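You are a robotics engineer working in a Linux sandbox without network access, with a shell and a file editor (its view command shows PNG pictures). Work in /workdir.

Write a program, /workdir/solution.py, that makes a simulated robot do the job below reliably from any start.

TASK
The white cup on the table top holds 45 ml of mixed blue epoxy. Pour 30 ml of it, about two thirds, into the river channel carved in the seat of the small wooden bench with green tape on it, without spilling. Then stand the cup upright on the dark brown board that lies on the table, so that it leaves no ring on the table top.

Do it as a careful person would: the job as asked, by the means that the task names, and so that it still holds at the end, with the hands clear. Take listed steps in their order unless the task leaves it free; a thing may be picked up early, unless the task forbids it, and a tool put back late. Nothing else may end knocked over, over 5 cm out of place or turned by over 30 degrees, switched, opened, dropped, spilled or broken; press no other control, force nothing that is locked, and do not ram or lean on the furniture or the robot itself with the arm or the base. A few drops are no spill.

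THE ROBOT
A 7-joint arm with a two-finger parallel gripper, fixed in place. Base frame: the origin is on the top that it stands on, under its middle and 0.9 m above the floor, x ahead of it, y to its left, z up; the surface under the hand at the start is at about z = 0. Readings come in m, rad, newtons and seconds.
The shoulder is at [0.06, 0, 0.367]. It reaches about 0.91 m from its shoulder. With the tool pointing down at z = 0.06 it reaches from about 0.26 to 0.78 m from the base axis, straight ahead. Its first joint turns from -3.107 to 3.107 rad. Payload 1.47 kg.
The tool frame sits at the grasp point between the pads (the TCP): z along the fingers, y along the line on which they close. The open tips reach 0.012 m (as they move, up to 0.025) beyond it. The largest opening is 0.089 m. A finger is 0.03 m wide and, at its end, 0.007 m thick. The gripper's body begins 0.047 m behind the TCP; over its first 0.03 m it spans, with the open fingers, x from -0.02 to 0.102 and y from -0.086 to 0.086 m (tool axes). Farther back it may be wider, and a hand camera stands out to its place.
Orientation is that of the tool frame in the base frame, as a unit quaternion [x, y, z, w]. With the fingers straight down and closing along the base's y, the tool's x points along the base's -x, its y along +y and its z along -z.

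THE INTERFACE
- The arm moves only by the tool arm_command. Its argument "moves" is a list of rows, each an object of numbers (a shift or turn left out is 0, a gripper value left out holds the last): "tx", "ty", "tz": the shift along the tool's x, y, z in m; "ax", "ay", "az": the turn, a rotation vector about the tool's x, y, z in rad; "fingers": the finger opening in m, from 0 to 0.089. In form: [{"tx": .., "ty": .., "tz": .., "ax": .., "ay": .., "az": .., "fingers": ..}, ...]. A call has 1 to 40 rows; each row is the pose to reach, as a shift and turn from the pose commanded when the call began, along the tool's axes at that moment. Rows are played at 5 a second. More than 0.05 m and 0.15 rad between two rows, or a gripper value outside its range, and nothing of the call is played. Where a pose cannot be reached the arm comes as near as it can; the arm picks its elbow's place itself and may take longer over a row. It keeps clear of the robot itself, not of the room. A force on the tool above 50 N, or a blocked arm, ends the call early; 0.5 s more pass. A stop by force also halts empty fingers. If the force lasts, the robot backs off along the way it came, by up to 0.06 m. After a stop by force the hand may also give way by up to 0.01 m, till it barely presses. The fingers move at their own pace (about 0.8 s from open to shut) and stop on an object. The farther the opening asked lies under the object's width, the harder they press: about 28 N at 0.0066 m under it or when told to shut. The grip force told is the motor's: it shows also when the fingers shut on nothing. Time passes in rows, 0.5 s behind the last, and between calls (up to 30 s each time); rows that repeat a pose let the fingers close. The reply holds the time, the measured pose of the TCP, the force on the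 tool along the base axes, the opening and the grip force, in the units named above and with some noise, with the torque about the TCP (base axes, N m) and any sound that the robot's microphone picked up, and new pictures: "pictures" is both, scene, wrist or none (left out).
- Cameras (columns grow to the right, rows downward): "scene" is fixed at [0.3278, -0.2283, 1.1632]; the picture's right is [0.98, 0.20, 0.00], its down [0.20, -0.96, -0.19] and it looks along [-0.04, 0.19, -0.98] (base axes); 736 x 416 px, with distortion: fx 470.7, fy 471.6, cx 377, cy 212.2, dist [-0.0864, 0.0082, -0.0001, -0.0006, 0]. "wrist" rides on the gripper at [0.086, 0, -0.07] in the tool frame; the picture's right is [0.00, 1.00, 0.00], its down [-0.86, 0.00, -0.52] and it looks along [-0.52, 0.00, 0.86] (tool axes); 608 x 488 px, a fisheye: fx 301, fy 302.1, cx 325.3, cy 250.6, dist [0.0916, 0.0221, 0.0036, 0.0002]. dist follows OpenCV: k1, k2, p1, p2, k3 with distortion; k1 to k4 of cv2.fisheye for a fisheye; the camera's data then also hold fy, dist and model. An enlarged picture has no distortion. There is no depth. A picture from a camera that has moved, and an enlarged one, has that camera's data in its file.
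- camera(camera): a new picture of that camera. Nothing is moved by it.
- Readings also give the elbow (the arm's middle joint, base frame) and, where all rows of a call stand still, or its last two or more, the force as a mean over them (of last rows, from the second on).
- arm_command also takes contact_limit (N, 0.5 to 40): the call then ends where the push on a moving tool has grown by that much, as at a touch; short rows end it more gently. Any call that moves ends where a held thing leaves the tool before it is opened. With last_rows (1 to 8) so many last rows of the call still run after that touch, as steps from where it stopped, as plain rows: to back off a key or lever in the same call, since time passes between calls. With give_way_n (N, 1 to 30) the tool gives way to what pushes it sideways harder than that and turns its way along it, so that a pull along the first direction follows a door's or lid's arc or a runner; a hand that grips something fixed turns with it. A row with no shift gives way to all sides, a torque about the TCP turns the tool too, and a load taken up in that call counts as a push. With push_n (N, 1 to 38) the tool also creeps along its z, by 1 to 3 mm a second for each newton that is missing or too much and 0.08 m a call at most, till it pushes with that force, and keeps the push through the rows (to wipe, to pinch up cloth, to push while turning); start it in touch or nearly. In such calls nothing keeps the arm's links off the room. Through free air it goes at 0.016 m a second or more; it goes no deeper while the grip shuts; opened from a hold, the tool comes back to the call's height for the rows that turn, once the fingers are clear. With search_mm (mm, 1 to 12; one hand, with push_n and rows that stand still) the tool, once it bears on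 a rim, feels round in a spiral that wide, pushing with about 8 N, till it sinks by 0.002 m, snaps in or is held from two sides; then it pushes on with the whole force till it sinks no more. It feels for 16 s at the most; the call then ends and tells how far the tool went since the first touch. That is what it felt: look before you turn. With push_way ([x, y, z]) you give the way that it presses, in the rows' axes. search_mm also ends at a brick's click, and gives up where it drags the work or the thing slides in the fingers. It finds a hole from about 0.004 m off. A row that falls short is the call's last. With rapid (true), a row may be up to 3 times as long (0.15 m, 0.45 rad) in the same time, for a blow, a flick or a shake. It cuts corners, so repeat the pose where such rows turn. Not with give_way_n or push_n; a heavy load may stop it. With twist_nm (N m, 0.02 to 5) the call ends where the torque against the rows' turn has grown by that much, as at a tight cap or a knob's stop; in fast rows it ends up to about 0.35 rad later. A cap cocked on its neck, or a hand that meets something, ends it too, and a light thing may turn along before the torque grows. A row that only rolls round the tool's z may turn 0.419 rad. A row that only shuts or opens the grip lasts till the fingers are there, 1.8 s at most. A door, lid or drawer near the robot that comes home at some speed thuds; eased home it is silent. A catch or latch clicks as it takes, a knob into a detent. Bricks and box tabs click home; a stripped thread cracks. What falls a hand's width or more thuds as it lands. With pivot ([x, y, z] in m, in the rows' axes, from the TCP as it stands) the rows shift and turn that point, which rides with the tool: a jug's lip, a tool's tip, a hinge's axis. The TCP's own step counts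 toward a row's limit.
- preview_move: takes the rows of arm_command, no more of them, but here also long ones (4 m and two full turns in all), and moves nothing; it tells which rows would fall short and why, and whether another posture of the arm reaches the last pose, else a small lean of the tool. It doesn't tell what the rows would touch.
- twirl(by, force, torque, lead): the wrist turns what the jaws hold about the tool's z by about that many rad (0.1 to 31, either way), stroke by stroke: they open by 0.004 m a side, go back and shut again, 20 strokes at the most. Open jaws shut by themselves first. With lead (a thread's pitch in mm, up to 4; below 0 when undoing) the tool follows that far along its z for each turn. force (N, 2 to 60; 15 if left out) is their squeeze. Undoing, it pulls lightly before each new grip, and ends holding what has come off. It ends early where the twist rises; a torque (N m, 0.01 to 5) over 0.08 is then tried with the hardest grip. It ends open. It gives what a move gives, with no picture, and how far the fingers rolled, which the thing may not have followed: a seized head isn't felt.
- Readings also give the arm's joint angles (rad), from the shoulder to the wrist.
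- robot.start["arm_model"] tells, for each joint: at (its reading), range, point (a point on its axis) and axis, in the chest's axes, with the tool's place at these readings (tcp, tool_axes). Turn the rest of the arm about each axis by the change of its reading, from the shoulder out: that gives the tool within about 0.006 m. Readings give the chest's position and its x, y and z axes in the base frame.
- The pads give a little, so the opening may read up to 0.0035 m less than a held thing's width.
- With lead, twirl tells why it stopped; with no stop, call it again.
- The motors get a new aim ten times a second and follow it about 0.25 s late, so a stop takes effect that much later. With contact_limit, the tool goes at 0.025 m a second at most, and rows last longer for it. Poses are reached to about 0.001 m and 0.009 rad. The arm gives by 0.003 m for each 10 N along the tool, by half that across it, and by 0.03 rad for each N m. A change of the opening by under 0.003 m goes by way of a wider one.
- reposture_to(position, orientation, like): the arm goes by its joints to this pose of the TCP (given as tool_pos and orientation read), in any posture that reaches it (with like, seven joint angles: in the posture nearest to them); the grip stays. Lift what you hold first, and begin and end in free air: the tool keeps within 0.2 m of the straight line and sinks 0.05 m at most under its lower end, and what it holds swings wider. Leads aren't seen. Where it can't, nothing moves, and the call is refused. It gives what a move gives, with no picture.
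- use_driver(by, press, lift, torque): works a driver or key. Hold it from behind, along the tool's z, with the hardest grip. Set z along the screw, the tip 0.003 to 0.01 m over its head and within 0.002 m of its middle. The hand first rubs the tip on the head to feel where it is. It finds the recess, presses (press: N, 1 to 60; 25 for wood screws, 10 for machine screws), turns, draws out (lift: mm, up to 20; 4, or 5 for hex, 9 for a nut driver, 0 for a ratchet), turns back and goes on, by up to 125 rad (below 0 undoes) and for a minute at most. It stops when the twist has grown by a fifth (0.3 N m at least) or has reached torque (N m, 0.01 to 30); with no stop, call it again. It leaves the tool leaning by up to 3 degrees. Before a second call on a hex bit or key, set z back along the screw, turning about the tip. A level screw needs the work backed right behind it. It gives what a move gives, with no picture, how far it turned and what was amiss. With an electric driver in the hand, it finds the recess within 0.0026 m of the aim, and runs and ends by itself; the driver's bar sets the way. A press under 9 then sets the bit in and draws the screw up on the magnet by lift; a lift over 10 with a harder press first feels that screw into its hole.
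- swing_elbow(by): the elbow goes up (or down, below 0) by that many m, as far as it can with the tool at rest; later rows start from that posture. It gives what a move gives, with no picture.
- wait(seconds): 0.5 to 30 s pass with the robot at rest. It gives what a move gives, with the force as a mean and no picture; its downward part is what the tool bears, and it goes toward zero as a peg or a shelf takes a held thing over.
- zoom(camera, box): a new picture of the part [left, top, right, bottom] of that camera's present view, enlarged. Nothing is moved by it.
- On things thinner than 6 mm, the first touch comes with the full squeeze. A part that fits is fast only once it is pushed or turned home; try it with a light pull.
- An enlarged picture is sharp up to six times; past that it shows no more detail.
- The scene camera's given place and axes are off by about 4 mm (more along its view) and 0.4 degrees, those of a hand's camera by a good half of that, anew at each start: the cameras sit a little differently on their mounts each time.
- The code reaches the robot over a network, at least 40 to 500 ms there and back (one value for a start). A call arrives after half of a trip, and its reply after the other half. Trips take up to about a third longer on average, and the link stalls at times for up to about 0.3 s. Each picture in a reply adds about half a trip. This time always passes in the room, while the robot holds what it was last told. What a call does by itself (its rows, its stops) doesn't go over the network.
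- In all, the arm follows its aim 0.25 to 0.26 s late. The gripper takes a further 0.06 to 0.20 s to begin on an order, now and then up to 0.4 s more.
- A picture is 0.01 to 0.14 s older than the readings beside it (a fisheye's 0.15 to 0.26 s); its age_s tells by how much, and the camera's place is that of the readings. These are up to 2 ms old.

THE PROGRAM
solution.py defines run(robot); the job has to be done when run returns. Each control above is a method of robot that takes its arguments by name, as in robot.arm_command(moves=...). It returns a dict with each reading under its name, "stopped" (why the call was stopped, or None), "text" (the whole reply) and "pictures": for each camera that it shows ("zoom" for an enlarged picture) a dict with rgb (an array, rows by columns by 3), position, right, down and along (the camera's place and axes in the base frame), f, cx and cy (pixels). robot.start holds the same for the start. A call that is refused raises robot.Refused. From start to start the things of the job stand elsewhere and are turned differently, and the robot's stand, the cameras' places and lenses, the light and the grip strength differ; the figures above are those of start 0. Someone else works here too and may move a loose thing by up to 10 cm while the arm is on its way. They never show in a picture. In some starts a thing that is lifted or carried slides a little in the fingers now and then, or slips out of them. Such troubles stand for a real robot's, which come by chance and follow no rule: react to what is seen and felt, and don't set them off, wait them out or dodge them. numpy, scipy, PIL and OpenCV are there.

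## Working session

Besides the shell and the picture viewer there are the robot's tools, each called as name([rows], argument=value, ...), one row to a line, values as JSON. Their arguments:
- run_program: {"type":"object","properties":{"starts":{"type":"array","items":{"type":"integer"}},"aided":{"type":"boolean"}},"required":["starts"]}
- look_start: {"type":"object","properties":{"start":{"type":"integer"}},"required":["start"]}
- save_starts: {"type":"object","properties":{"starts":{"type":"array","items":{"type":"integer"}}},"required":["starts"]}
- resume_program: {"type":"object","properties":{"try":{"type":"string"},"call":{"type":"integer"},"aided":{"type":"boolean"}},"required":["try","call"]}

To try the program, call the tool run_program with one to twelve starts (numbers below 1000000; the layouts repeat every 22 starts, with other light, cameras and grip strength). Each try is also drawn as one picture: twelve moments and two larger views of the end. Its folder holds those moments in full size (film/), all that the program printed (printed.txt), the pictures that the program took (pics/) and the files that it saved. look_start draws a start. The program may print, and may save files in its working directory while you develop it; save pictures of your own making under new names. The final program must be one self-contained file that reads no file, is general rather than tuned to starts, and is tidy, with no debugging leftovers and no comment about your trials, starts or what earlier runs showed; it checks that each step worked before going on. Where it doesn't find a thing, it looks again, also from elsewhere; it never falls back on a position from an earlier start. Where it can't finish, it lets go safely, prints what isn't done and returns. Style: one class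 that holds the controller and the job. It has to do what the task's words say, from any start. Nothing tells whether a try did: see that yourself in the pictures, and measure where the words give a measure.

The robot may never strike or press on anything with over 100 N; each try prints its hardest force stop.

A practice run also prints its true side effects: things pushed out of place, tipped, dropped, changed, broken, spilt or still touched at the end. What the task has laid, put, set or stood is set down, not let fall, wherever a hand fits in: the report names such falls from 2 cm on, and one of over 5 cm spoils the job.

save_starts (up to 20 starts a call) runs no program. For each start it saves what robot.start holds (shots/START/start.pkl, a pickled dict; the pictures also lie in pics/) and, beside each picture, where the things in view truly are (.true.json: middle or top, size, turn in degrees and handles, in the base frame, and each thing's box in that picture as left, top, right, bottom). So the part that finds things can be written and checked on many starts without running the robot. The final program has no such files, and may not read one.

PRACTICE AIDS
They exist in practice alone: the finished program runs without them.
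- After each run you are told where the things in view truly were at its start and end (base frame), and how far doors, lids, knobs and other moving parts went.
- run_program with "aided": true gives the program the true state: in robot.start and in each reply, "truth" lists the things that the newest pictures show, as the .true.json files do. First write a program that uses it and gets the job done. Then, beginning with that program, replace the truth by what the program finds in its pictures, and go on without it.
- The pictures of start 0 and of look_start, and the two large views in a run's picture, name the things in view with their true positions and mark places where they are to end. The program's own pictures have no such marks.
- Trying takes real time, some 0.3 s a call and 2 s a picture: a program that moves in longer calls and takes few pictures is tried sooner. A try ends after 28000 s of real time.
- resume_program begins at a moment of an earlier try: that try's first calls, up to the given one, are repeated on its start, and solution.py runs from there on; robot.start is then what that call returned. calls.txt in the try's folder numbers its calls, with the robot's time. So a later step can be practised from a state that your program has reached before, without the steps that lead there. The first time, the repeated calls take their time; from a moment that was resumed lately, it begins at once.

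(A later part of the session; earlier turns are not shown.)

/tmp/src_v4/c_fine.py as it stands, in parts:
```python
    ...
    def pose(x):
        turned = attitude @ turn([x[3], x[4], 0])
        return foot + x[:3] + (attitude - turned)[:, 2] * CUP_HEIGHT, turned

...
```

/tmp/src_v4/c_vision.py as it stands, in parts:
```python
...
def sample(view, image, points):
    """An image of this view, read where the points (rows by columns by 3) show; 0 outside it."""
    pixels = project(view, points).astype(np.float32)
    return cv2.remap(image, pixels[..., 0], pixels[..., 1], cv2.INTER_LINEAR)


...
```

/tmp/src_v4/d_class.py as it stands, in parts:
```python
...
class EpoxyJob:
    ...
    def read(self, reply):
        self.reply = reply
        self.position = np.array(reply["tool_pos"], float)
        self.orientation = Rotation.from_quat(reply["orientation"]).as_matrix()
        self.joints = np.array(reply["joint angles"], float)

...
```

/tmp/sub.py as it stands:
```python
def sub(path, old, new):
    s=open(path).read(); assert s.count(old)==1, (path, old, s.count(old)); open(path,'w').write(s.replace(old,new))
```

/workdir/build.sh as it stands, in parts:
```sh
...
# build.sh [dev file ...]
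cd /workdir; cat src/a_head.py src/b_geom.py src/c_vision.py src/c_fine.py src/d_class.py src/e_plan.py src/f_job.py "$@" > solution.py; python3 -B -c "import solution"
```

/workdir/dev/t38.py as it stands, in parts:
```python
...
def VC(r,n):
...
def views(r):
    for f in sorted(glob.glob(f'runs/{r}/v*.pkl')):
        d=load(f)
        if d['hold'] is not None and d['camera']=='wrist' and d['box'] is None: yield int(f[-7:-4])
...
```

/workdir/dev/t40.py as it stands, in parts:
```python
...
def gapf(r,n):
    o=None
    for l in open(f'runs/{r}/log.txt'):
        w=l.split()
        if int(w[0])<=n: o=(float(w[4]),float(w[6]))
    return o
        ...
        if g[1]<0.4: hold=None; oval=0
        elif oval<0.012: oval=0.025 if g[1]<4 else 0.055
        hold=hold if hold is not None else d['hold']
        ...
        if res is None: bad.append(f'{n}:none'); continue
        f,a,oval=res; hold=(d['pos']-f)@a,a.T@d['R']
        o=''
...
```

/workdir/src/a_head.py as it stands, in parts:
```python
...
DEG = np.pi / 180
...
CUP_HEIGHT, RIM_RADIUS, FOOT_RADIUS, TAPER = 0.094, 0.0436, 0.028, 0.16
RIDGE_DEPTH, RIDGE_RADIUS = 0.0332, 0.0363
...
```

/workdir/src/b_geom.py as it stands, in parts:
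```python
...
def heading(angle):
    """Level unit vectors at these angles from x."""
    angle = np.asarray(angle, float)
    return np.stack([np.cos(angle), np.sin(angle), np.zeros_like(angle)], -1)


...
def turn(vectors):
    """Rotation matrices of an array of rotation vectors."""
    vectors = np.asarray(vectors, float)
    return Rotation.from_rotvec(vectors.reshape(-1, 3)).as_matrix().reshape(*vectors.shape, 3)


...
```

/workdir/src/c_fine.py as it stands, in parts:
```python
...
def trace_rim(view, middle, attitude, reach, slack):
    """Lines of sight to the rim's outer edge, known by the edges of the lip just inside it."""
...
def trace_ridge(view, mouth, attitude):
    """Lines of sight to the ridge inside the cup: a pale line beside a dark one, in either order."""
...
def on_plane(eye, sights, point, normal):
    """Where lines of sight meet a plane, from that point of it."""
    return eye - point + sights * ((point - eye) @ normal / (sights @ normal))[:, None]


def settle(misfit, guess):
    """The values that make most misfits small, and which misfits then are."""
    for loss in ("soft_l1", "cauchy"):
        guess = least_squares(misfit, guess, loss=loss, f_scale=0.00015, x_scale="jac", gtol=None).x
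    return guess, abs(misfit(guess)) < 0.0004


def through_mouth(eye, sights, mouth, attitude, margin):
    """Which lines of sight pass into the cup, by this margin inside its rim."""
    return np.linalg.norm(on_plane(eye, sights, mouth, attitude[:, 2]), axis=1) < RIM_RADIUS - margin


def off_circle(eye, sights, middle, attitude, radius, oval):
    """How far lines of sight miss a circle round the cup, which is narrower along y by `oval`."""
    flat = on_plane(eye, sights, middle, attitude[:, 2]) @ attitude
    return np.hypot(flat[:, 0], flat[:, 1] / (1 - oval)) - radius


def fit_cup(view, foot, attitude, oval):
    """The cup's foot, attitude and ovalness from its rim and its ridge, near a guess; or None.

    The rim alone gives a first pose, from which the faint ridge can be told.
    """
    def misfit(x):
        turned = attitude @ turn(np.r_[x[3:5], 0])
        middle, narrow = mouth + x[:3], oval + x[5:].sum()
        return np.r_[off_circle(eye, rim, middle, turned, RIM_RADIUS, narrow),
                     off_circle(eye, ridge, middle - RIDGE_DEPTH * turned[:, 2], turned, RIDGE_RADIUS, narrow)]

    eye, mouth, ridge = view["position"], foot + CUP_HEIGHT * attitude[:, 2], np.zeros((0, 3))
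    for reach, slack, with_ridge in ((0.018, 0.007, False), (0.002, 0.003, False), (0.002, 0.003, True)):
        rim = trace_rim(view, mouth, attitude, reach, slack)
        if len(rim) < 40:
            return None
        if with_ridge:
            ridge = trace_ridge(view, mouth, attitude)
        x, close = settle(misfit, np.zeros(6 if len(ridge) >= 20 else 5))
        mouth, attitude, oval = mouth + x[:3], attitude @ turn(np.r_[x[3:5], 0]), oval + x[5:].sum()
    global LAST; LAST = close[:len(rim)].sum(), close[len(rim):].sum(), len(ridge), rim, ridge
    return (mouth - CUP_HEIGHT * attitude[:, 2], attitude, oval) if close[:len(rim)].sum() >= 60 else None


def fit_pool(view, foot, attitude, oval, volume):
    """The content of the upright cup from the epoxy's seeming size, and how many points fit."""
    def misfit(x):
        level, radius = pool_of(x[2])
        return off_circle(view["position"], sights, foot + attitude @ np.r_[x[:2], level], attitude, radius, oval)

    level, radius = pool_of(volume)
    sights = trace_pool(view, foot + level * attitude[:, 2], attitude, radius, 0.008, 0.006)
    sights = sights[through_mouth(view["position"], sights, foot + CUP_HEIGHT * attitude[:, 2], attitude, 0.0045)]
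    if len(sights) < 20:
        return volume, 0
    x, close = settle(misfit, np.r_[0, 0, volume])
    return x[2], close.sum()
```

```bash
cd /workdir; python3 - <<'EOF'
exec(open('/tmp/sub.py').read())
sub('src/c_fine.py','''        middle, narrow = mouth + x[:3], oval + x[5:].sum()
        return np.r_[off_circle(eye, rim, middle, turned, RIM_RADIUS, narrow),
                     off_circle(eye, ridge, middle - RIDGE_DEPTH * turned[:, 2], turned, RIDGE_RADIUS, narrow)]''','''        inner = mouth + x[:3] - RIDGE_DEPTH * turned[:, 2]
        return np.r_[off_circle(eye, rim, mouth + x[:3], turned, RIM_RADIUS, oval),
                     0.5 * off_circle(eye, ridge, inner, turned, RIDGE_RADIUS, oval)]''')
sub('src/c_fine.py','np.zeros(6 if len(ridge) >= 20 else 5))','np.zeros(5))')
sub('src/c_fine.py','''mouth, attitude, oval = mouth + x[:3], attitude @ turn(np.r_[x[3:5], 0]), oval + x[5:].sum()''','''mouth, attitude = mouth + x[:3], attitude @ turn(np.r_[x[3:], 0])''')
sub('src/c_fine.py','x[3:5]','x[3:]')
sub('src/c_fine.py','attitude, oval) if close','attitude) if close')
sub('src/c_fine.py',"The cup's foot, attitude and ovalness from","The cup's foot and attitude from")
sub('dev/t40.py','f,a,oval=res;','f,a=res;')
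sub('dev/t40.py','elif oval<0.012: oval=0.025 if g[1]<4 else 0.055','else: oval=np.interp(g[1],(2.5,8),(0.025,0.062))')
EOF
(python3 dev/t40.py '025_*' '022_*' > /tmp/o1 &  python3 dev/t40.py '023_start5' '023_start14' '026_start0' > /tmp/o2; wait); cat /tmp/o1 /tmp/o2
```

```text
022_start1 18 mean [  0.5   0.1  -1.3  -0.1   4.9  93.6 102.1 116.1] sd [ 0.4  0.6  0.4  1.3  1.2 10.9 22.4  5.9] min [ 75.  55. 102.] 
     45.2/119 44.8/114 45.6/109 46.0/102 16.2/118 16.2/119 16.4/120 
    BAD 35:[  0.4   1.8  -1.5  -3.4   5.   90.   60.  102. ] 
    BAD 42:[  0.6   1.   -1.   -3.6   5.3  88.   55.  116. ]
022_start12 7 mean [  0.9  -0.3  -1.7  -0.3   4.3  96.3 101.4 117.3] sd [ 1.   0.4  0.7  1.5  1.9 14.8 25.9  2.4] min [ 73.  40. 114.] 
     46.4/118 46.3/119 46.1/119 
    BAD 25:[  3.4  -1.2  -2.3  -3.1   3.2 108.   40.  114. ] 
    BAD 28:[  0.4  -0.5  -2.4  -1.3   5.4  76.  109.  114. ] 
    BAD 31:[  0.7  -0.6  -2.2  -1.2   5.4  73.  110.  116. ]
022_start2 18 mean [  0.2   0.5  -0.8   0.    5.7  84.9 114.2 116. ] sd [ 0.4  0.3  0.5  0.6  1.4 12.6  6.7  5.8] min [ 71. 101. 101.] 
     47.4/111 46.0/115 45.3/104 45.9/97 15.6/115 14.9/106 14.8/102 
    BAD 26:[  0.3   0.9  -2.1   0.6   5.9  75.  101.  114. ] 
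    BAD 29:[  0.6   0.8  -1.8  -0.3   6.2  77.  120.  120. ]
022_start3 18 mean [  0.7   0.   -1.3  -0.    5.9  97.9 102.6 113.7] sd [ 0.5  0.3  0.4  0.5  1.4  8.6 16.4  5.8] min [ 81.  75. 102.] 
     44.6/113 44.6/110 45.9/120 45.4/93 14.7/116 15.6/120 15.6/120 
    BAD 32:[  0.1  -0.1  -1.9  -0.2   6.2  91.   89.  104. ] 
    BAD 61:[  0.8   0.3  -2.1   0.7   6.2 104.  120.  120. ]
022_start4 18 mean [  0.6  -0.3  -1.4  -0.5   4.9  82.1  96.9 114. ] sd [ 0.5  1.   0.5  1.9  1.2 12.6 21.1  6.4] min [ 69.  33. 102.] 
     46.6/108 46.8/107 46.0/88 47.3/84 11.5/107 11.8/102 12.5/112 
    BAD 18:[  0.3   1.   -1.9   0.2   5.1  79.  112.  119. ] 
    BAD 21:[  0.3   0.9  -1.9   0.2   5.1  74.  112.  118. ] 
    BAD 26:[  0.8  -0.3  -1.9  -0.4   4.8  75.   80.  117. ] 
    BAD 32:[  1.7  -3.8  -0.5  -8.2   5.3 117.   33.  102. ] 
    BAD 35:[  0.6   0.2  -1.9  -0.1   5.1  78.   90.  102. ] 
    BAD 54:[  1.   -0.5  -1.8  -0.9   4.9  83.   79.  117. ] 
    BAD 65:[  1.2  -0.4  -2.    0.3   5.6  88.  115.  119. ]
022_start5 18 mean [  0.5   0.3  -0.8   0.1   4.8 100.6 111.8 114.1] sd [0.4 0.3 0.3 0.6 1.2 5.8 6.1 6. ] min [ 91. 101. 104.] 
     46.9/110 46.1/109 46.3/120 45.9/115 14.8/118 14.9/120 14.8/120
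025_start0 16 mean [ -0.7   0.1   0.1   0.    2.3 103.1  53.5  60.8] sd [ 0.5  0.4  0.3  0.6  0.6 12.1 20.4  4.9] min [71.  1. 52.] 
     46.9/88 47.5/92 47.3/92 48.4/82 48.0/82 
    BAD 19:[ -0.8   0.    0.7  -1.7   2.5 106.   67.   67. ]
025_start10 16 mean [ -0.3   0.3  -0.2   0.1   2.4 101.4  55.   55.6] sd [ 0.4  0.4  0.3  0.4  0.6  9.  10.2 10.1] min [82. 37. 37.] 
     47.4/92 47.3/91 47.3/88 47.3/91
025_start12 16 mean [-0.9  0.2 -0.3  0.4  2.3 98.6 55.1 58.2] sd [ 0.4  0.3  0.4  0.3  0.6 11.1  6.1  6.3] min [74. 46. 47.] 
     47.1/90 47.1/88 47.4/95 47.9/90 47.3/90
025_start14 16 mean [ -0.2  -0.2  -0.2   0.2   2.4 101.4  51.9  63.1] sd [ 0.3  0.3  0.3  0.4  0.6 11.  23.4  2.6] min [73.  1. 60.] 
     47.7/94 47.5/94 46.8/90 47.9/78
025_start20 16 mean [ -0.1  -0.1  -0.5  -0.    2.3 102.6  62.8  63. ] sd [ 0.4  0.4  0.5  0.4  0.6 10.3  5.7  5.7] min [80. 52. 52.] 
     47.7/92 44.9/90 47.7/90 47.4/89 47.5/88 47.6/89 47.6/89
025_start6 12 mean [ -0.7   0.    0.1   0.1   2.3 101.2  53.1  54.2] sd [ 0.4  0.2  0.3  0.3  0.7  9.7 10.9 10. ] min [84. 26. 29.] 
     47.6/83 47.5/84 47.8/84 
    BAD 50:none
025_start8 16 mean [ -0.3  -0.1  -0.2   0.2   2.5 109.2  66.   67.8] sd [0.3 0.3 0.4 0.2 0.7 4.2 5.6 1.5] min [99. 47. 64.] 
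     47.8/88 47.4/90 46.9/100 47.1/102 47.8/89 47.7/89 47.9/91 47.9/89 47.6/88 47.7/90 47.6/88 47.6/89 47.7/90
023_start14 24 mean [ 0.5  0.2 -1.4 -0.4  5.  99.6 36.6 57.3] sd [ 2.1  0.4  1.5  1.7  1.4 12.6 22.4  5.5] min [60.  4. 51.] 
     47.5/88 46.9/84 46.4/84 45.8/79 
    BAD 29:none 
    BAD 41:[-8.6  1.6  4.8 -7.8  6.2 68.  18.  59. ] 
    BAD 45:[ 0.2  0.9 -1.6 -2.   6.2 60.  31.  57. ] 
    BAD 50:[ 1.5  0.4 -1.9 -0.2  6.2 91.   6.  53. ] 
    BAD 55:[ 1.1 -0.  -2.2  0.5  5.9 98.  30.  55. ] 
    BAD 57:[  1.1   0.9  -2.5   0.4   5.9 102.   29.   55. ] 
    BAD 60:[ 1.4 -0.2 -2.1  0.1  6.2 98.  49.  54. ] 
    BAD 62:[  1.4  -0.1  -2.    0.    6.2 107.   46.   55. ] 
    BAD 96:[  1.1   0.3  -1.8   0.    5.2 106.   24.   54. ] 
    BAD 101:[  2.6  -0.1  -3.   -1.3   3.4 104.    5.   53. ] 
    BAD 103:[  2.8  -0.1  -3.2  -1.1   3.4 106.    4.   53. ] 
    BAD 106:[  2.3  -0.1  -2.6  -0.    3.7 104.    6.   53. ] 
    BAD 108:[  2.4  -0.   -2.6  -0.1   3.7 108.    6.   53. ]
023_start5 20 mean [  0.4   0.5  -0.9   0.3   4.7 100.9  59.5  62.3] sd [ 0.3  0.3  0.5  0.6  1.1 14.9  8.4  4.9] min [61. 38. 49.] 
     47.1/88 46.2/79 46.3/78 46.0/72 20.2/72 14.7/72 14.5/75 14.4/75 
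    BAD 65:[  0.8   0.1  -1.9   0.9   4.8 115.   65.   65. ] 
    BAD 67:[  0.8   0.1  -1.9   0.8   4.8 115.   65.   65. ]
026_start0 16 mean [ -0.2  -0.2   0.3   0.1   2.4 102.5  97.4 107.2] sd [ 0.5  0.3  0.7  0.5  0.6  7.5 29.  21.4] min [91. 38. 69.] 
     47.5/117 47.0/117 47.2/120 46.6/120 46.7/120 47.2/116 48.2/117 48.3/120 48.4/112 48.4/112
```

```bash
cd /workdir; cat > dev/t43.py <<'EOF'
exec(open('dev/t40.py').read().split("\nif __name__")[0])
ims=[]
for q in sys.argv[1:]:
    r,n=q.split(':'); n=int(n)
    v,d=VC(r,n); att=d['R']@d['hold'][1].T; foot=d['pos']-att@d['hold'][0]; g=gapf(r,n); oval=np.interp(g[1],(2.5,8),(0.025,0.062))
    res=fit_cup(v,foot,att,oval); print(q,LAST[:3],len(LAST[3]))
    if res is not None: foot,att=res
    m=foot+CUP_HEIGHT*att[:,2]
    ang=np.arange(-180,180,0.5)*DEG; off=np.arange(-100,50)*0.0001
    P=m+((heading(ang)*(1,1-oval,1))@att.T)[:,None]*(RIM_RADIUS+off)[None,:,None]
    im=sample(v,v['rgb'],P).transpose(1,0,2)[::-1,:,::-1].astype(float); im=(im*150/im.mean()).clip(0,255).astype(np.uint8)
    im=cv2.resize(im,None,fx=2,fy=1.2)
    fl=on_plane(v['position'],LAST[3],m,att[:,2])@att/(1,1-oval,1)
    for p in fl: cv2.circle(im,(int((np.degrees(np.arctan2(p[1],p[0]))+180)*4),int((49-(np.hypot(*p[:2])-RIM_RADIUS)*1e4)*1.2)),1,(0,0,255),-1)
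    ims.append(im)
cv2.imwrite('out/a.png',np.vstack(ims))
EOF
python3 dev/t43.py 023_start14:29 023_start14:32 023_start5:29 023_start5:32 023_start5:36 025_start0:41 025_start12:44
```

```text
023_start14:29 (np.int64(51), np.int64(38), 68) 102
023_start14:32 (np.int64(91), np.int64(53), 58) 118
023_start5:29 (np.int64(60), np.int64(40), 65) 98
023_start5:32 (np.int64(83), np.int64(38), 53) 108
023_start5:36 (np.int64(87), np.int64(50), 50) 115
025_start0:41 (np.int64(68), np.int64(1), 58) 108
025_start12:44 (np.int64(82), np.int64(54), 54) 108
```

View /workdir/out/a.png

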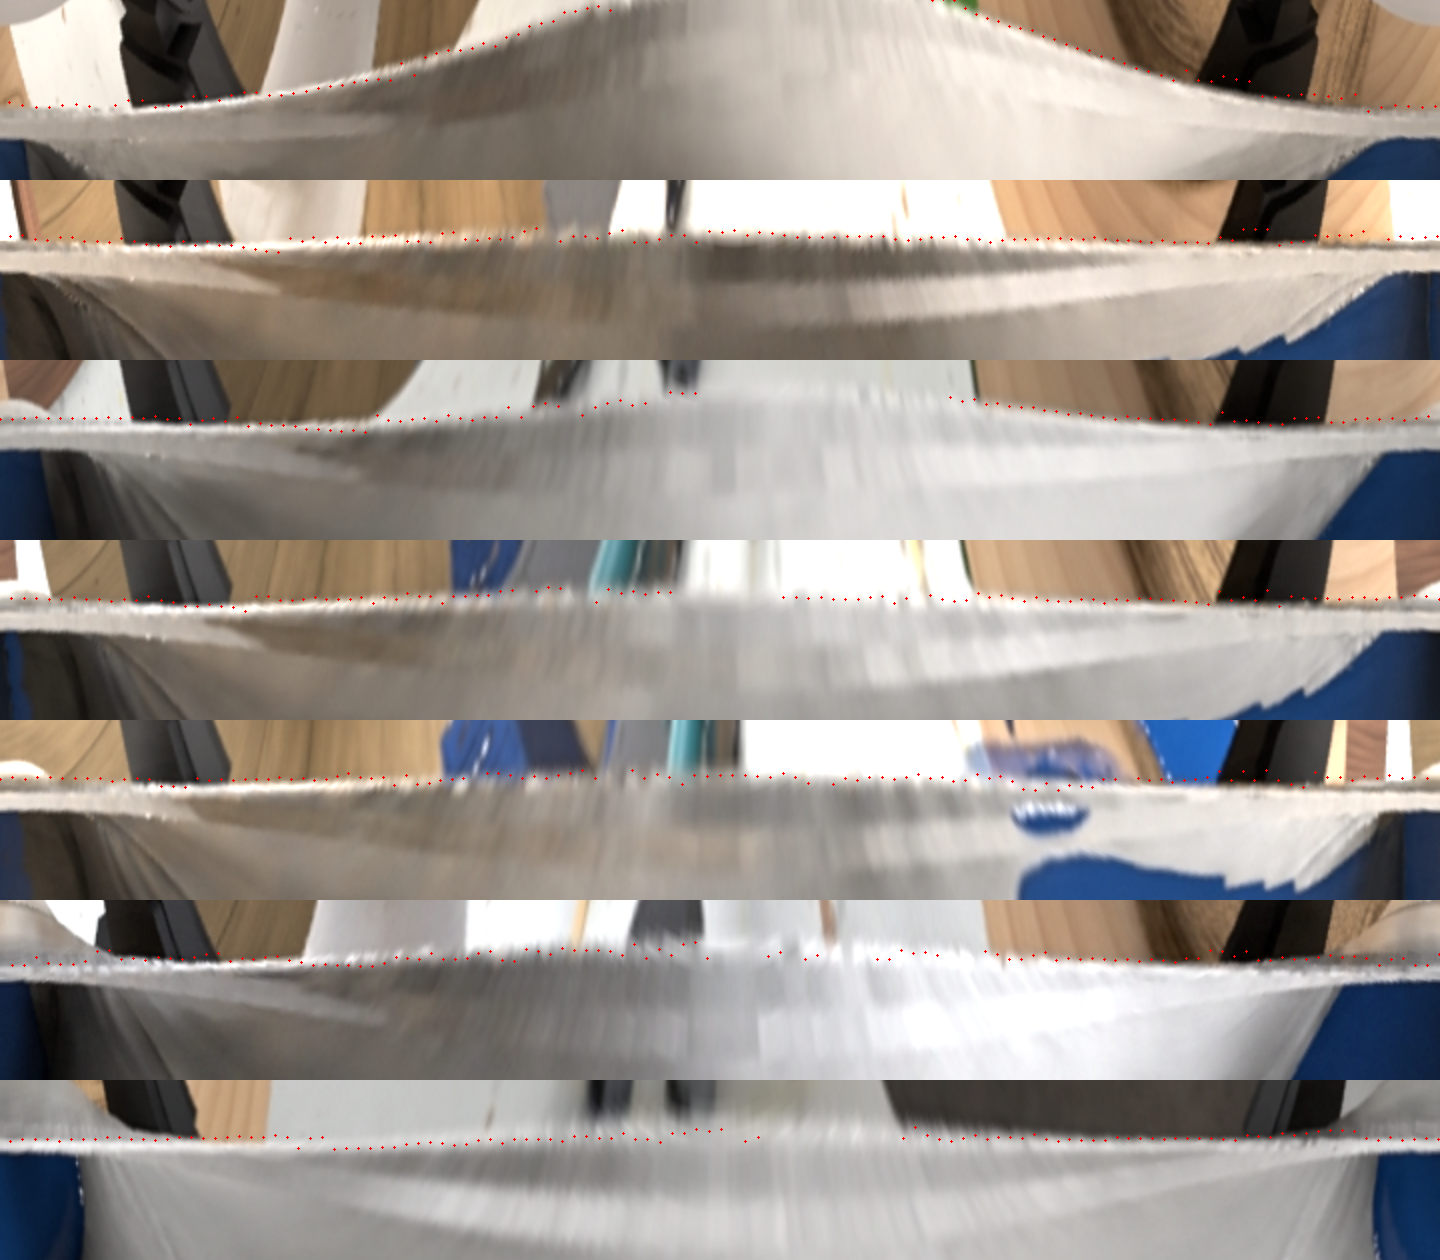

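```bash
cd /workdir; python3 - <<'EOF'
exec(open('/tmp/sub.py').read())
sub('src/c_fine.py','''    """The values that make most misfits small, and which misfits then are."""
    for loss in ("soft_l1", "cauchy"):
        guess = least_squares(misfit, guess, loss=loss, f_scale=0.00015, x_scale="jac", gtol=None).x
    return guess, abs(misfit(guess)) < 0.0004''','''    """The values that make most misfits small against the scatter, and which misfits then are."""
    for loss in ("soft_l1", "cauchy"):
        guess = least_squares(misfit, guess, loss=loss, f_scale=scatter, x_scale="jac", gtol=None).x
    return guess, abs(misfit(guess)) < 2.5 * scatter''')
sub('src/c_fine.py','def settle(misfit, guess)','def settle(misfit, guess, scatter)')
sub('src/c_fine.py','settle(misfit, np.zeros(5))','settle(misfit, np.zeros(5), 0.00025)')
sub('src/c_fine.py','settle(misfit, np.r_[0, 0, volume])','settle(misfit, np.r_[0, 0, volume], 0.00015)')
EOF
cat > dev/t44.py <<'EOF'
exec(open('dev/t40.py').read().split("\nif __name__")[0])
import warnings; warnings.simplefilter('ignore')
rng=np.random.default_rng(int(sys.argv[2])); T=[];F=[]
for r in sorted(glob.glob('runs/'+sys.argv[1])):
    r=r[5:]
    for n in views(r):
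        if rng.random()>float(sys.argv[3]): continue
        v,d=VC(r,n); att=d['R']@d['hold'][1].T; foot=d['pos']-att@d['hold'][0]; g=gapf(r,n); oval=np.interp(g[1],(2.5,8),(0.025,0.062))*(g[1]>0.4)
        t=d['truth']['mixing cup']
        for k in range(2):
            a=att@turn(np.r_[rng.normal()*0.03,rng.normal()*0.1,0]); dd=att@(rng.normal(size=3)*(0.012,0.001,0.005))*(1+k)
            f=foot+0.07*(att-a)[:,2]+dd
            LAST=(0,0,0,[],[]); res=fit_cup(v,f,a,oval)
            e=99 if res is None else np.linalg.norm(res[0]+0.047*res[1][:,2]-t['centre'])*1000
            off=np.round((t['centre']-f-0.047*a[:,2])@att*1000)
            (T if e<4 else F).append((int(LAST[0]),len(LAST[3]),int(LAST[1]),round(e),np.linalg.norm(off)))
            if e>=4: print(r,n,F[-1][:4],off)
T=np.array(T); print('true',len(T),np.percentile(T,(0,2,10,50,90,100),axis=0))
EOF
(python3 dev/t44.py '025_*' 1 0.5 > /tmp/o1 &  python3 dev/t44.py '023_*' 2 0.5 > /tmp/o2; wait); cat /tmp/o1 /tmp/o2
```

```text
025_start0 25 (60, 79, 25, 10) [-31.  -3.  26.]
025_start0 34 (0, 0, 0, 99) [-25.   1.   1.]
025_start0 56 (98, 114, 12, 73) [-8.  2. -3.]
025_start0 56 (82, 101, 72, 4) [19. -2. -4.]
025_start10 38 (77, 88, 0, 93) [23. -1. -2.]
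025_start10 41 (60, 85, 64, 9) [-13.  -4.   7.]
025_start10 44 (62, 90, 62, 10) [11.  0. -5.]
025_start10 44 (101, 114, 0, 51) [11.  2.  1.]
025_start10 56 (39, 85, 63, 99) [ 21.   1. -13.]
025_start10 56 (34, 43, 40, 99) [ 64.   1. -13.]
025_start12 15 (53, 64, 1, 99) [ -1.   1. -29.]
025_start12 31 (0, 0, 0, 99) [-30.  -1.  -6.]
025_start12 47 (68, 83, 19, 19) [17. -2.  4.]
025_start12 47 (84, 98, 15, 92) [19. -0.  4.]
025_start12 56 (100, 116, 0, 64) [ 6.  0. -6.]
025_start12 56 (36, 52, 23, 99) [23.  1. 11.]
025_start14 12 (0, 0, 0, 99) [35. -2.  7.]
025_start14 26 (26, 54, 12, 99) [17.  1. 24.]
025_start14 35 (48, 90, 62, 99) [19.  1.  4.]
025_start14 45 (105, 115, 0, 92) [4. 2. 3.]
025_start14 45 (64, 74, 0, 14) [-31.   1.  -4.]
025_start14 57 (74, 97, 13, 4) [9. 4. 8.]
025_start14 60 (0, 0, 0, 99) [ 6. -0. 12.]
025_start20 12 (47, 63, 12, 99) [33.  3. -3.]
025_start20 31 (71, 83, 28, 26) [-12.  -2. -23.]
025_start20 53 (65, 97, 73, 8) [23.  0.  0.]
025_start20 56 (40, 55, 0, 99) [-13.   1. -12.]
025_start6 12 (62, 80, 0, 21) [ -8.  -1. -15.]
025_start6 15 (77, 93, 0, 97) [25.  1.  6.]
025_start6 50 (62, 76, 0, 94) [ 35. -23. -59.]
025_start6 50 (34, 60, 14, 99) [ 54. -22. -63.]
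025_start8 15 (36, 54, 28, 99) [37.  3. 11.]
025_start8 39 (48, 59, 4, 99) [-20.  -1. -11.]
025_start8 42 (45, 59, 5, 99) [31.  1.  7.]
025_start8 45 (41, 74, 32, 99) [-22.  -2. -10.]
025_start8 51 (99, 115, 0, 93) [-11.  -2.  -1.]
true 58 [[ 71.      97.      23.       0.       2.    ]
 [ 89.14    99.54    37.42     0.       4.1231]
 [ 97.4    110.7     50.4      0.       4.9441]
 [118.     120.      61.5      1.      11.291 ]
 [120.     120.      68.       1.      20.5379]
 [120.     120.      82.       4.      26.0192]]
023_start12 10 (43, 81, 76, 99) [30. -1. -6.]
023_start12 14 (82, 99, 0, 91) [27. -1. -3.]
023_start12 24 (55, 65, 0, 99) [29.  1.  7.]
023_start12 26 (64, 79, 3, 21) [ 29.   0. -10.]
023_start12 37 (39, 60, 73, 99) [ 39.   3. -13.]
023_start12 62 (95, 103, 3, 31) [23. -1.  9.]
023_start12 65 (93, 109, 0, 93) [10. -0.  5.]
023_start12 68 (98, 114, 0, 78) [23. -1. -2.]
023_start12 68 (0, 0, 0, 99) [-51.  -3.   4.]
023_start12 71 (45, 68, 13, 99) [19. -2. 14.]
023_start12 71 (69, 97, 50, 11) [28. -6. -3.]
023_start12 74 (60, 78, 49, 16) [17.  2. 10.]
023_start12 90 (105, 115, 0, 70) [-18.  -1.  -0.]
023_start12 90 (29, 43, 26, 99) [27.  1.  5.]
023_start12 146 (113, 120, 0, 28) [18.  0.  3.]
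023_start12 150 (0, 0, 0, 99) [55. -1. 11.]
023_start12 154 (119, 120, 4, 32) [13. -1.  1.]
023_start12 157 (0, 0, 0, 99) [-32.   3.  -8.]
023_start12 160 (41, 56, 0, 99) [-26.   1.  -4.]
023_start12 172 (36, 52, 15, 99) [-13.  -3.  -7.]
023_start12 174 (116, 119, 14, 31) [19.  1. -2.]
023_start12 179 (85, 106, 0, 89) [23. -0.  6.]
023_start12 179 (0, 0, 0, 99) [15.  3. 15.]
023_start12 246 (42, 82, 49, 99) [25. -0. -3.]
023_start12 246 (64, 82, 0, 36) [ -6.  -0. -14.]
023_start12 258 (117, 120, 22, 4) [ 7. -3. -2.]
023_start12 261 (112, 120, 27, 4) [-0.  1. -1.]
023_start12 261 (104, 116, 25, 5) [21. -1. -7.]
023_start12 263 (112, 120, 19, 5) [-6.  0. -1.]
023_start12 263 (47, 60, 3, 99) [-13.  -1. -19.]
023_start12 266 (116, 119, 23, 5) [-13.  -1.  -4.]
023_start12 266 (0, 0, 0, 99) [-22.  -1.  -2.]
023_start12 272 (82, 100, 0, 38) [23. -3.  9.]
023_start12 272 (102, 116, 23, 5) [ 4. -1. 16.]
023_start12 277 (118, 120, 25, 4) [-1. -2.  1.]
023_start12 277 (63, 81, 6, 21) [31.  0. -6.]
023_start12 281 (50, 65, 0, 99) [28. -1.  7.]
023_start12 291 (87, 112, 13, 7) [-0.  0. -1.]
023_start12 293 (105, 112, 0, 89) [ 9. -1.  5.]
023_start12 293 (42, 85, 70, 99) [28. -8.  7.]
023_start12 295 (118, 120, 21, 5) [-11.  -0.  -7.]
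023_start12 295 (0, 0, 0, 99) [-22.  -0. -28.]
023_start12 297 (67, 94, 75, 4) [17.  0.  5.]
023_start12 297 (94, 103, 0, 86) [ 9. -3. 17.]
023_start14 18 (51, 70, 2, 99) [28. -1.  5.]
023_start14 29 (84, 98, 0, 94) [19.  0.  5.]
023_start14 32 (103, 113, 8, 28) [10.  1.  4.]
023_start14 32 (112, 119, 0, 92) [18.  1.  6.]
023_start14 41 (69, 101, 64, 13) [ 16.   7. -15.]
023_start14 41 (71, 89, 12, 16) [27.  9. -9.]
023_start14 55 (71, 93, 10, 6) [14.  7. -5.]
023_start14 55 (45, 61, 0, 99) [  6.   5. -19.]
023_start14 60 (76, 92, 11, 7) [14.  7. -6.]
023_start14 60 (0, 0, 0, 99) [57.  7.  5.]
023_start14 87 (56, 95, 67, 99) [ 14.   6. -12.]
023_start14 87 (60, 82, 0, 30) [ -4.   4. -22.]
023_start14 101 (63, 87, 68, 8) [ 25.   3. -11.]
023_start14 101 (27, 57, 35, 99) [48.  8. -1.]
023_start14 106 (38, 88, 58, 99) [37.  4. -7.]
023_start14 106 (0, 0, 0, 99) [-52.   7.  -1.]
023_start5 14 (56, 86, 66, 99) [30. -0. -3.]
023_start5 21 (91, 97, 0, 94) [22.  0.  6.]
023_start5 21 (35, 56, 2, 99) [31. -0.  6.]
023_start5 41 (65, 84, 6, 26) [ 25.  -4. -16.]
023_start5 44 (103, 108, 0, 33) [ 4. -2.  8.]
023_start5 44 (52, 65, 2, 99) [-18.   2.  -4.]
023_start5 60 (71, 92, 66, 4) [24.  0.  0.]
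023_start5 60 (66, 83, 2, 31) [ 23.  -2. -16.]
023_start5 63 (40, 57, 17, 99) [37. -0.  2.]
023_start5 65 (113, 118, 1, 32) [16.  1.  4.]
023_start5 65 (0, 0, 0, 99) [  2.  -2. -27.]
023_start5 70 (54, 65, 0, 99) [13.  2. 22.]
023_start5 72 (101, 110, 0, 91) [ 2.  1. 10.]
023_start5 72 (43, 79, 36, 99) [  9.  -1. -15.]
true 54 [[ 63.      75.      10.       0.       1.4142]
 [ 66.      89.      10.       0.06     2.8387]
 [ 75.      93.9     25.6      1.       4.3446]
 [115.     120.      61.5      1.      12.3882]
 [119.     120.      65.7      4.      22.4312]
 [120.     120.      70.       4.      38.3927]]
```

```bash
cd /workdir; python3 - <<'EOF'
exec(open('/tmp/sub.py').read())
s=open('src/c_fine.py').read()
a=s.index('def settle('); b=s.index('def through_mouth(')
s=s[:a]+'''def settle(misfit, guess, scale, scatter):
    """The values that make most misfits small against the scatter, and which misfits then are."""
    for loss in ("soft_l1", "cauchy"):
        guess = least_squares(misfit, guess, loss=loss, f_scale=scatter, x_scale=scale, gtol=None).x
    return guess, abs(misfit(guess)) < 2.5 * scatter


'''+s[b:]
a=s.index('def fit_cup('); b=s.index('def fit_pool(')
s=s[:a]+'''def fit_cup(view, foot, attitude, oval):
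    """How many points of the rim fit, and the cup's foot and attitude near a guessed pose.

    The rim alone gives a first pose, from which the faint ridge can be told.
    """
    def misfit(x):
        turned = attitude @ turn(np.r_[x[3:], 0])
        inner = mouth + x[:3] - RIDGE_DEPTH * turned[:, 2]
        return np.r_[off_circle(eye, rim, mouth + x[:3], turned, RIM_RADIUS, oval),
                     0.5 * off_circle(eye, ridge, inner, turned, RIDGE_RADIUS, oval)]

    eye, mouth, ridge = view["position"], foot + CUP_HEIGHT * attitude[:, 2], np.zeros((0, 3))
    for reach, slack, with_ridge in ((0.012, 0.007, False), (0.003, 0.003, False), (0.002, 0.003, True)):
        rim = trace_rim(view, mouth, attitude, reach, slack)
        if len(rim) < 40:
            return 0, foot, attitude
        if with_ridge:
            ridge = trace_ridge(view, mouth, attitude)
        x, close = settle(misfit, np.zeros(5), (0.001, 0.001, 0.001, 0.003, 0.003), 0.00025)
        if abs(x[3:]).max() > 0.35:
            return 0, foot, attitude
        mouth, attitude = mouth + x[:3], attitude @ turn(np.r_[x[3:], 0])
    global LAST; LAST = close[:len(rim)].sum(), close[len(rim):].sum(), len(ridge), rim, ridge
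    return close[:len(rim)].sum(), mouth - CUP_HEIGHT * attitude[:, 2], attitude


def track_cup(view, foot, attitude, oval):
    """The cup's foot and attitude, where it was or slid toward the finger tips; None if unclear."""
    best = (65, None, None)
    for slide in ((0, 0, 0), (0.01, 0, -0.003), (0.018, 0, -0.009), (-0.008, 0, 0)):
        best = max(best, fit_cup(view, foot + attitude @ slide, attitude, oval), key=lambda fit: fit[0])
        if best[0] > 100:
            break
    return None if best[1] is None else best[1:]


'''+s[b:]
s=s.replace("np.r_[0, 0, volume], 0.00015)","np.r_[0, 0, volume], (0.001, 0.001, 3), 0.00015)")
open('src/c_fine.py','w').write(s)
EOF
cat > dev/t44.py <<'EOF'
exec(open('dev/t40.py').read().split("\nif __name__")[0])
rng=np.random.default_rng(int(sys.argv[2])); T=[];F=[]
_f=fit_cup
def fit_cup(*a):
    r=_f(*a); C.append((int(r[0]),int(LAST[1]))); return r
for r in sorted(sum([glob.glob('runs/'+a) for a in sys.argv[1].split(',')],[])):
    r=r[5:]
    for n in views(r):
        if rng.random()>float(sys.argv[3]): continue
        v,d=VC(r,n); att=d['R']@d['hold'][1].T; foot=d['pos']-att@d['hold'][0]; g=gapf(r,n); oval=np.interp(g[1],(2.5,8),(0.025,0.062))*(g[1]>0.4)
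        t=d['truth']['mixing cup']
        a=att@turn(np.r_[rng.normal()*0.03,rng.normal()*0.04,0]); dd=att@(rng.normal(size=3)*(0.004,0.001,0.002))
        f=foot+0.07*(att-a)[:,2]+dd
        C=[]; LAST=(0,0,0,[],[]); res=track_cup(v,f,a,oval)
        e=99 if res is None else np.linalg.norm(res[0]+0.047*res[1][:,2]-t['centre'])*1000
        off=np.round((t['centre']-f-0.047*a[:,2])@att*1000)
        (T if e<3.5 else F).append((*max(C),len(C),e,np.linalg.norm(off)))
        if e>=3.5: print(r,n,C,round(e),off,t['tilt'])
T=np.array(T); print('true',len(T),np.percentile(T,(0,2,10,50,90,100),axis=0))
EOF
(python3 dev/t44.py '025_*,026_start0' 1 1 > /tmp/o1 &  python3 dev/t44.py '024_*,023_start14,023_start5' 2 1 > /tmp/o2; wait); cat /tmp/o1 /tmp/o2
```

```text
025_start6 50 [(48, 15), (34, 34), (26, 40), (49, 13)] 99 [ 23. -21. -52.] 19
true 124 [[ 71.      25.       1.       0.0926   1.4142]
 [ 80.14    41.38     1.       0.224    1.4142]
 [102.      50.       1.       0.3957   2.2361]
 [116.      63.       1.       0.7915   4.2426]
 [120.      71.       2.       1.286    9.3369]
 [120.     120.       4.       2.1042  18.412 ]]
023_start14 41 [(49, 41), (74, 36), (67, 35), (75, 19)] 14 [11.  6. -5.] 11
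023_start14 45 [(81, 16), (73, 61), (72, 39), (63, 44)] 16 [11.  6. -4.] 12
023_start14 50 [(55, 29), (79, 11), (59, 8), (72, 16)] 17 [11.  6. -6.] 11
023_start14 53 [(53, 65), (72, 11), (73, 10), (62, 69)] 8 [ 15.   7. -10.] 11
023_start14 55 [(77, 10), (77, 11), (77, 11), (37, 62)] 4 [13.  5. -6.] 11
023_start14 57 [(84, 10), (76, 11), (78, 11), (46, 59)] 4 [ 9.  5. -4.] 11
023_start14 60 [(53, 32), (65, 11), (70, 30), (75, 27)] 12 [13.  7. -6.] 12
023_start14 62 [(63, 32), (69, 11), (75, 10), (66, 10)] 5 [13.  9. -5.] 12
023_start14 87 [(82, 59), (89, 15), (81, 9), (85, 9)] 4 [ 1.  4. -5.] 11
023_start14 91 [(73, 12), (41, 48), (75, 10), (57, 45)] 4 [15.  6. -2.] 11
023_start14 96 [(77, 11), (73, 12), (82, 9), (73, 11)] 4 [ 3.  5. -6.] 11
023_start14 99 [(86, 14), (87, 14), (81, 57), (81, 56)] 5 [ 7.  3. -3.] 10
023_start14 101 [(79, 10), (82, 17), (81, 14), (62, 63)] 6 [12.  5. -6.] 10
023_start14 103 [(81, 13), (81, 13), (75, 14), (58, 38)] 7 [13.  3. -4.] 10
023_start14 108 [(91, 17), (95, 16), (96, 20), (74, 56)] 5 [ 3.  4. -6.] 9
024_start0 48 [(110, 10)] 10 [  4.  -4. -11.] 10
024_start0 51 [(97, 14), (119, 2)] 10 [  4.  -1. -11.] 10
024_start0 54 [(92, 3), (81, 13), (94, 11), (72, 18)] 10 [ 2. -3. -8.] 49
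024_start0 58 [(69, 35), (89, 9), (118, 3)] 9 [  1.  -1. -12.] 10
024_start10 39 [(0, 0), (75, 9), (45, 41), (28, 24)] 19 [24. -1.  8.] 12
024_start10 42 [(60, 15), (49, 52), (56, 17), (61, 27)] 99 [17.  0.  7.] 48
024_start10 45 [(34, 26), (0, 26), (0, 26), (42, 25)] 99 [20.  1. 14.] 15
024_start10 48 [(54, 0), (34, 25), (0, 25), (52, 0)] 99 [21. -3. 14.] 17
024_start10 52 [(58, 9), (62, 5), (58, 1), (57, 8)] 99 [12.  0. 10.] 17
024_start10 55 [(49, 26), (0, 26), (0, 26), (40, 14)] 99 [21. -2. 13.] 50
024_start10 58 [(51, 0), (47, 0), (22, 6), (38, 4)] 99 [21.  3. 22.] 23
024_start10 61 [(47, 8), (48, 9), (38, 0), (32, 26)] 99 [28.  1. 22.] 24
024_start12 42 [(37, 60), (48, 58), (38, 58), (46, 31)] 99 [15. -0. 12.] 48
024_start12 45 [(0, 0), (62, 47), (49, 38), (0, 38)] 99 [10.  1. 12.] 11
024_start12 48 [(47, 58), (69, 16), (76, 22), (33, 28)] 7 [17. -2.  9.] 11
024_start12 51 [(45, 33), (46, 33), (0, 33), (58, 47)] 99 [14.  2. 16.] 14
024_start12 55 [(0, 0), (43, 22), (45, 20), (42, 17)] 99 [13. -0. 13.] 48
024_start12 58 [(30, 32), (0, 32), (0, 32), (40, 18)] 99 [20. -1. 15.] 15
024_start12 61 [(49, 11), (42, 14), (35, 4), (41, 24)] 99 [22.  2. 17.] 17
024_start6 39 [(41, 0), (48, 1), (59, 0), (31, 17)] 99 [18.  3. 14.] 15
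024_start6 42 [(34, 9), (32, 17), (40, 18), (41, 13)] 99 [19.  3. 13.] 49
024_start6 45 [(49, 23), (39, 21), (59, 0), (45, 13)] 99 [10. -0. 15.] 15
true 95 [[ 66.       4.       1.       0.2205   1.    ]
 [ 72.      25.08     1.       0.3329   1.    ]
 [101.8     48.8      1.       0.4724   2.3214]
 [117.      64.       1.       1.0749   6.1644]
 [120.      69.       2.6      1.9411  12.0665]
 [120.      70.       4.       3.3882  16.1555]]
```

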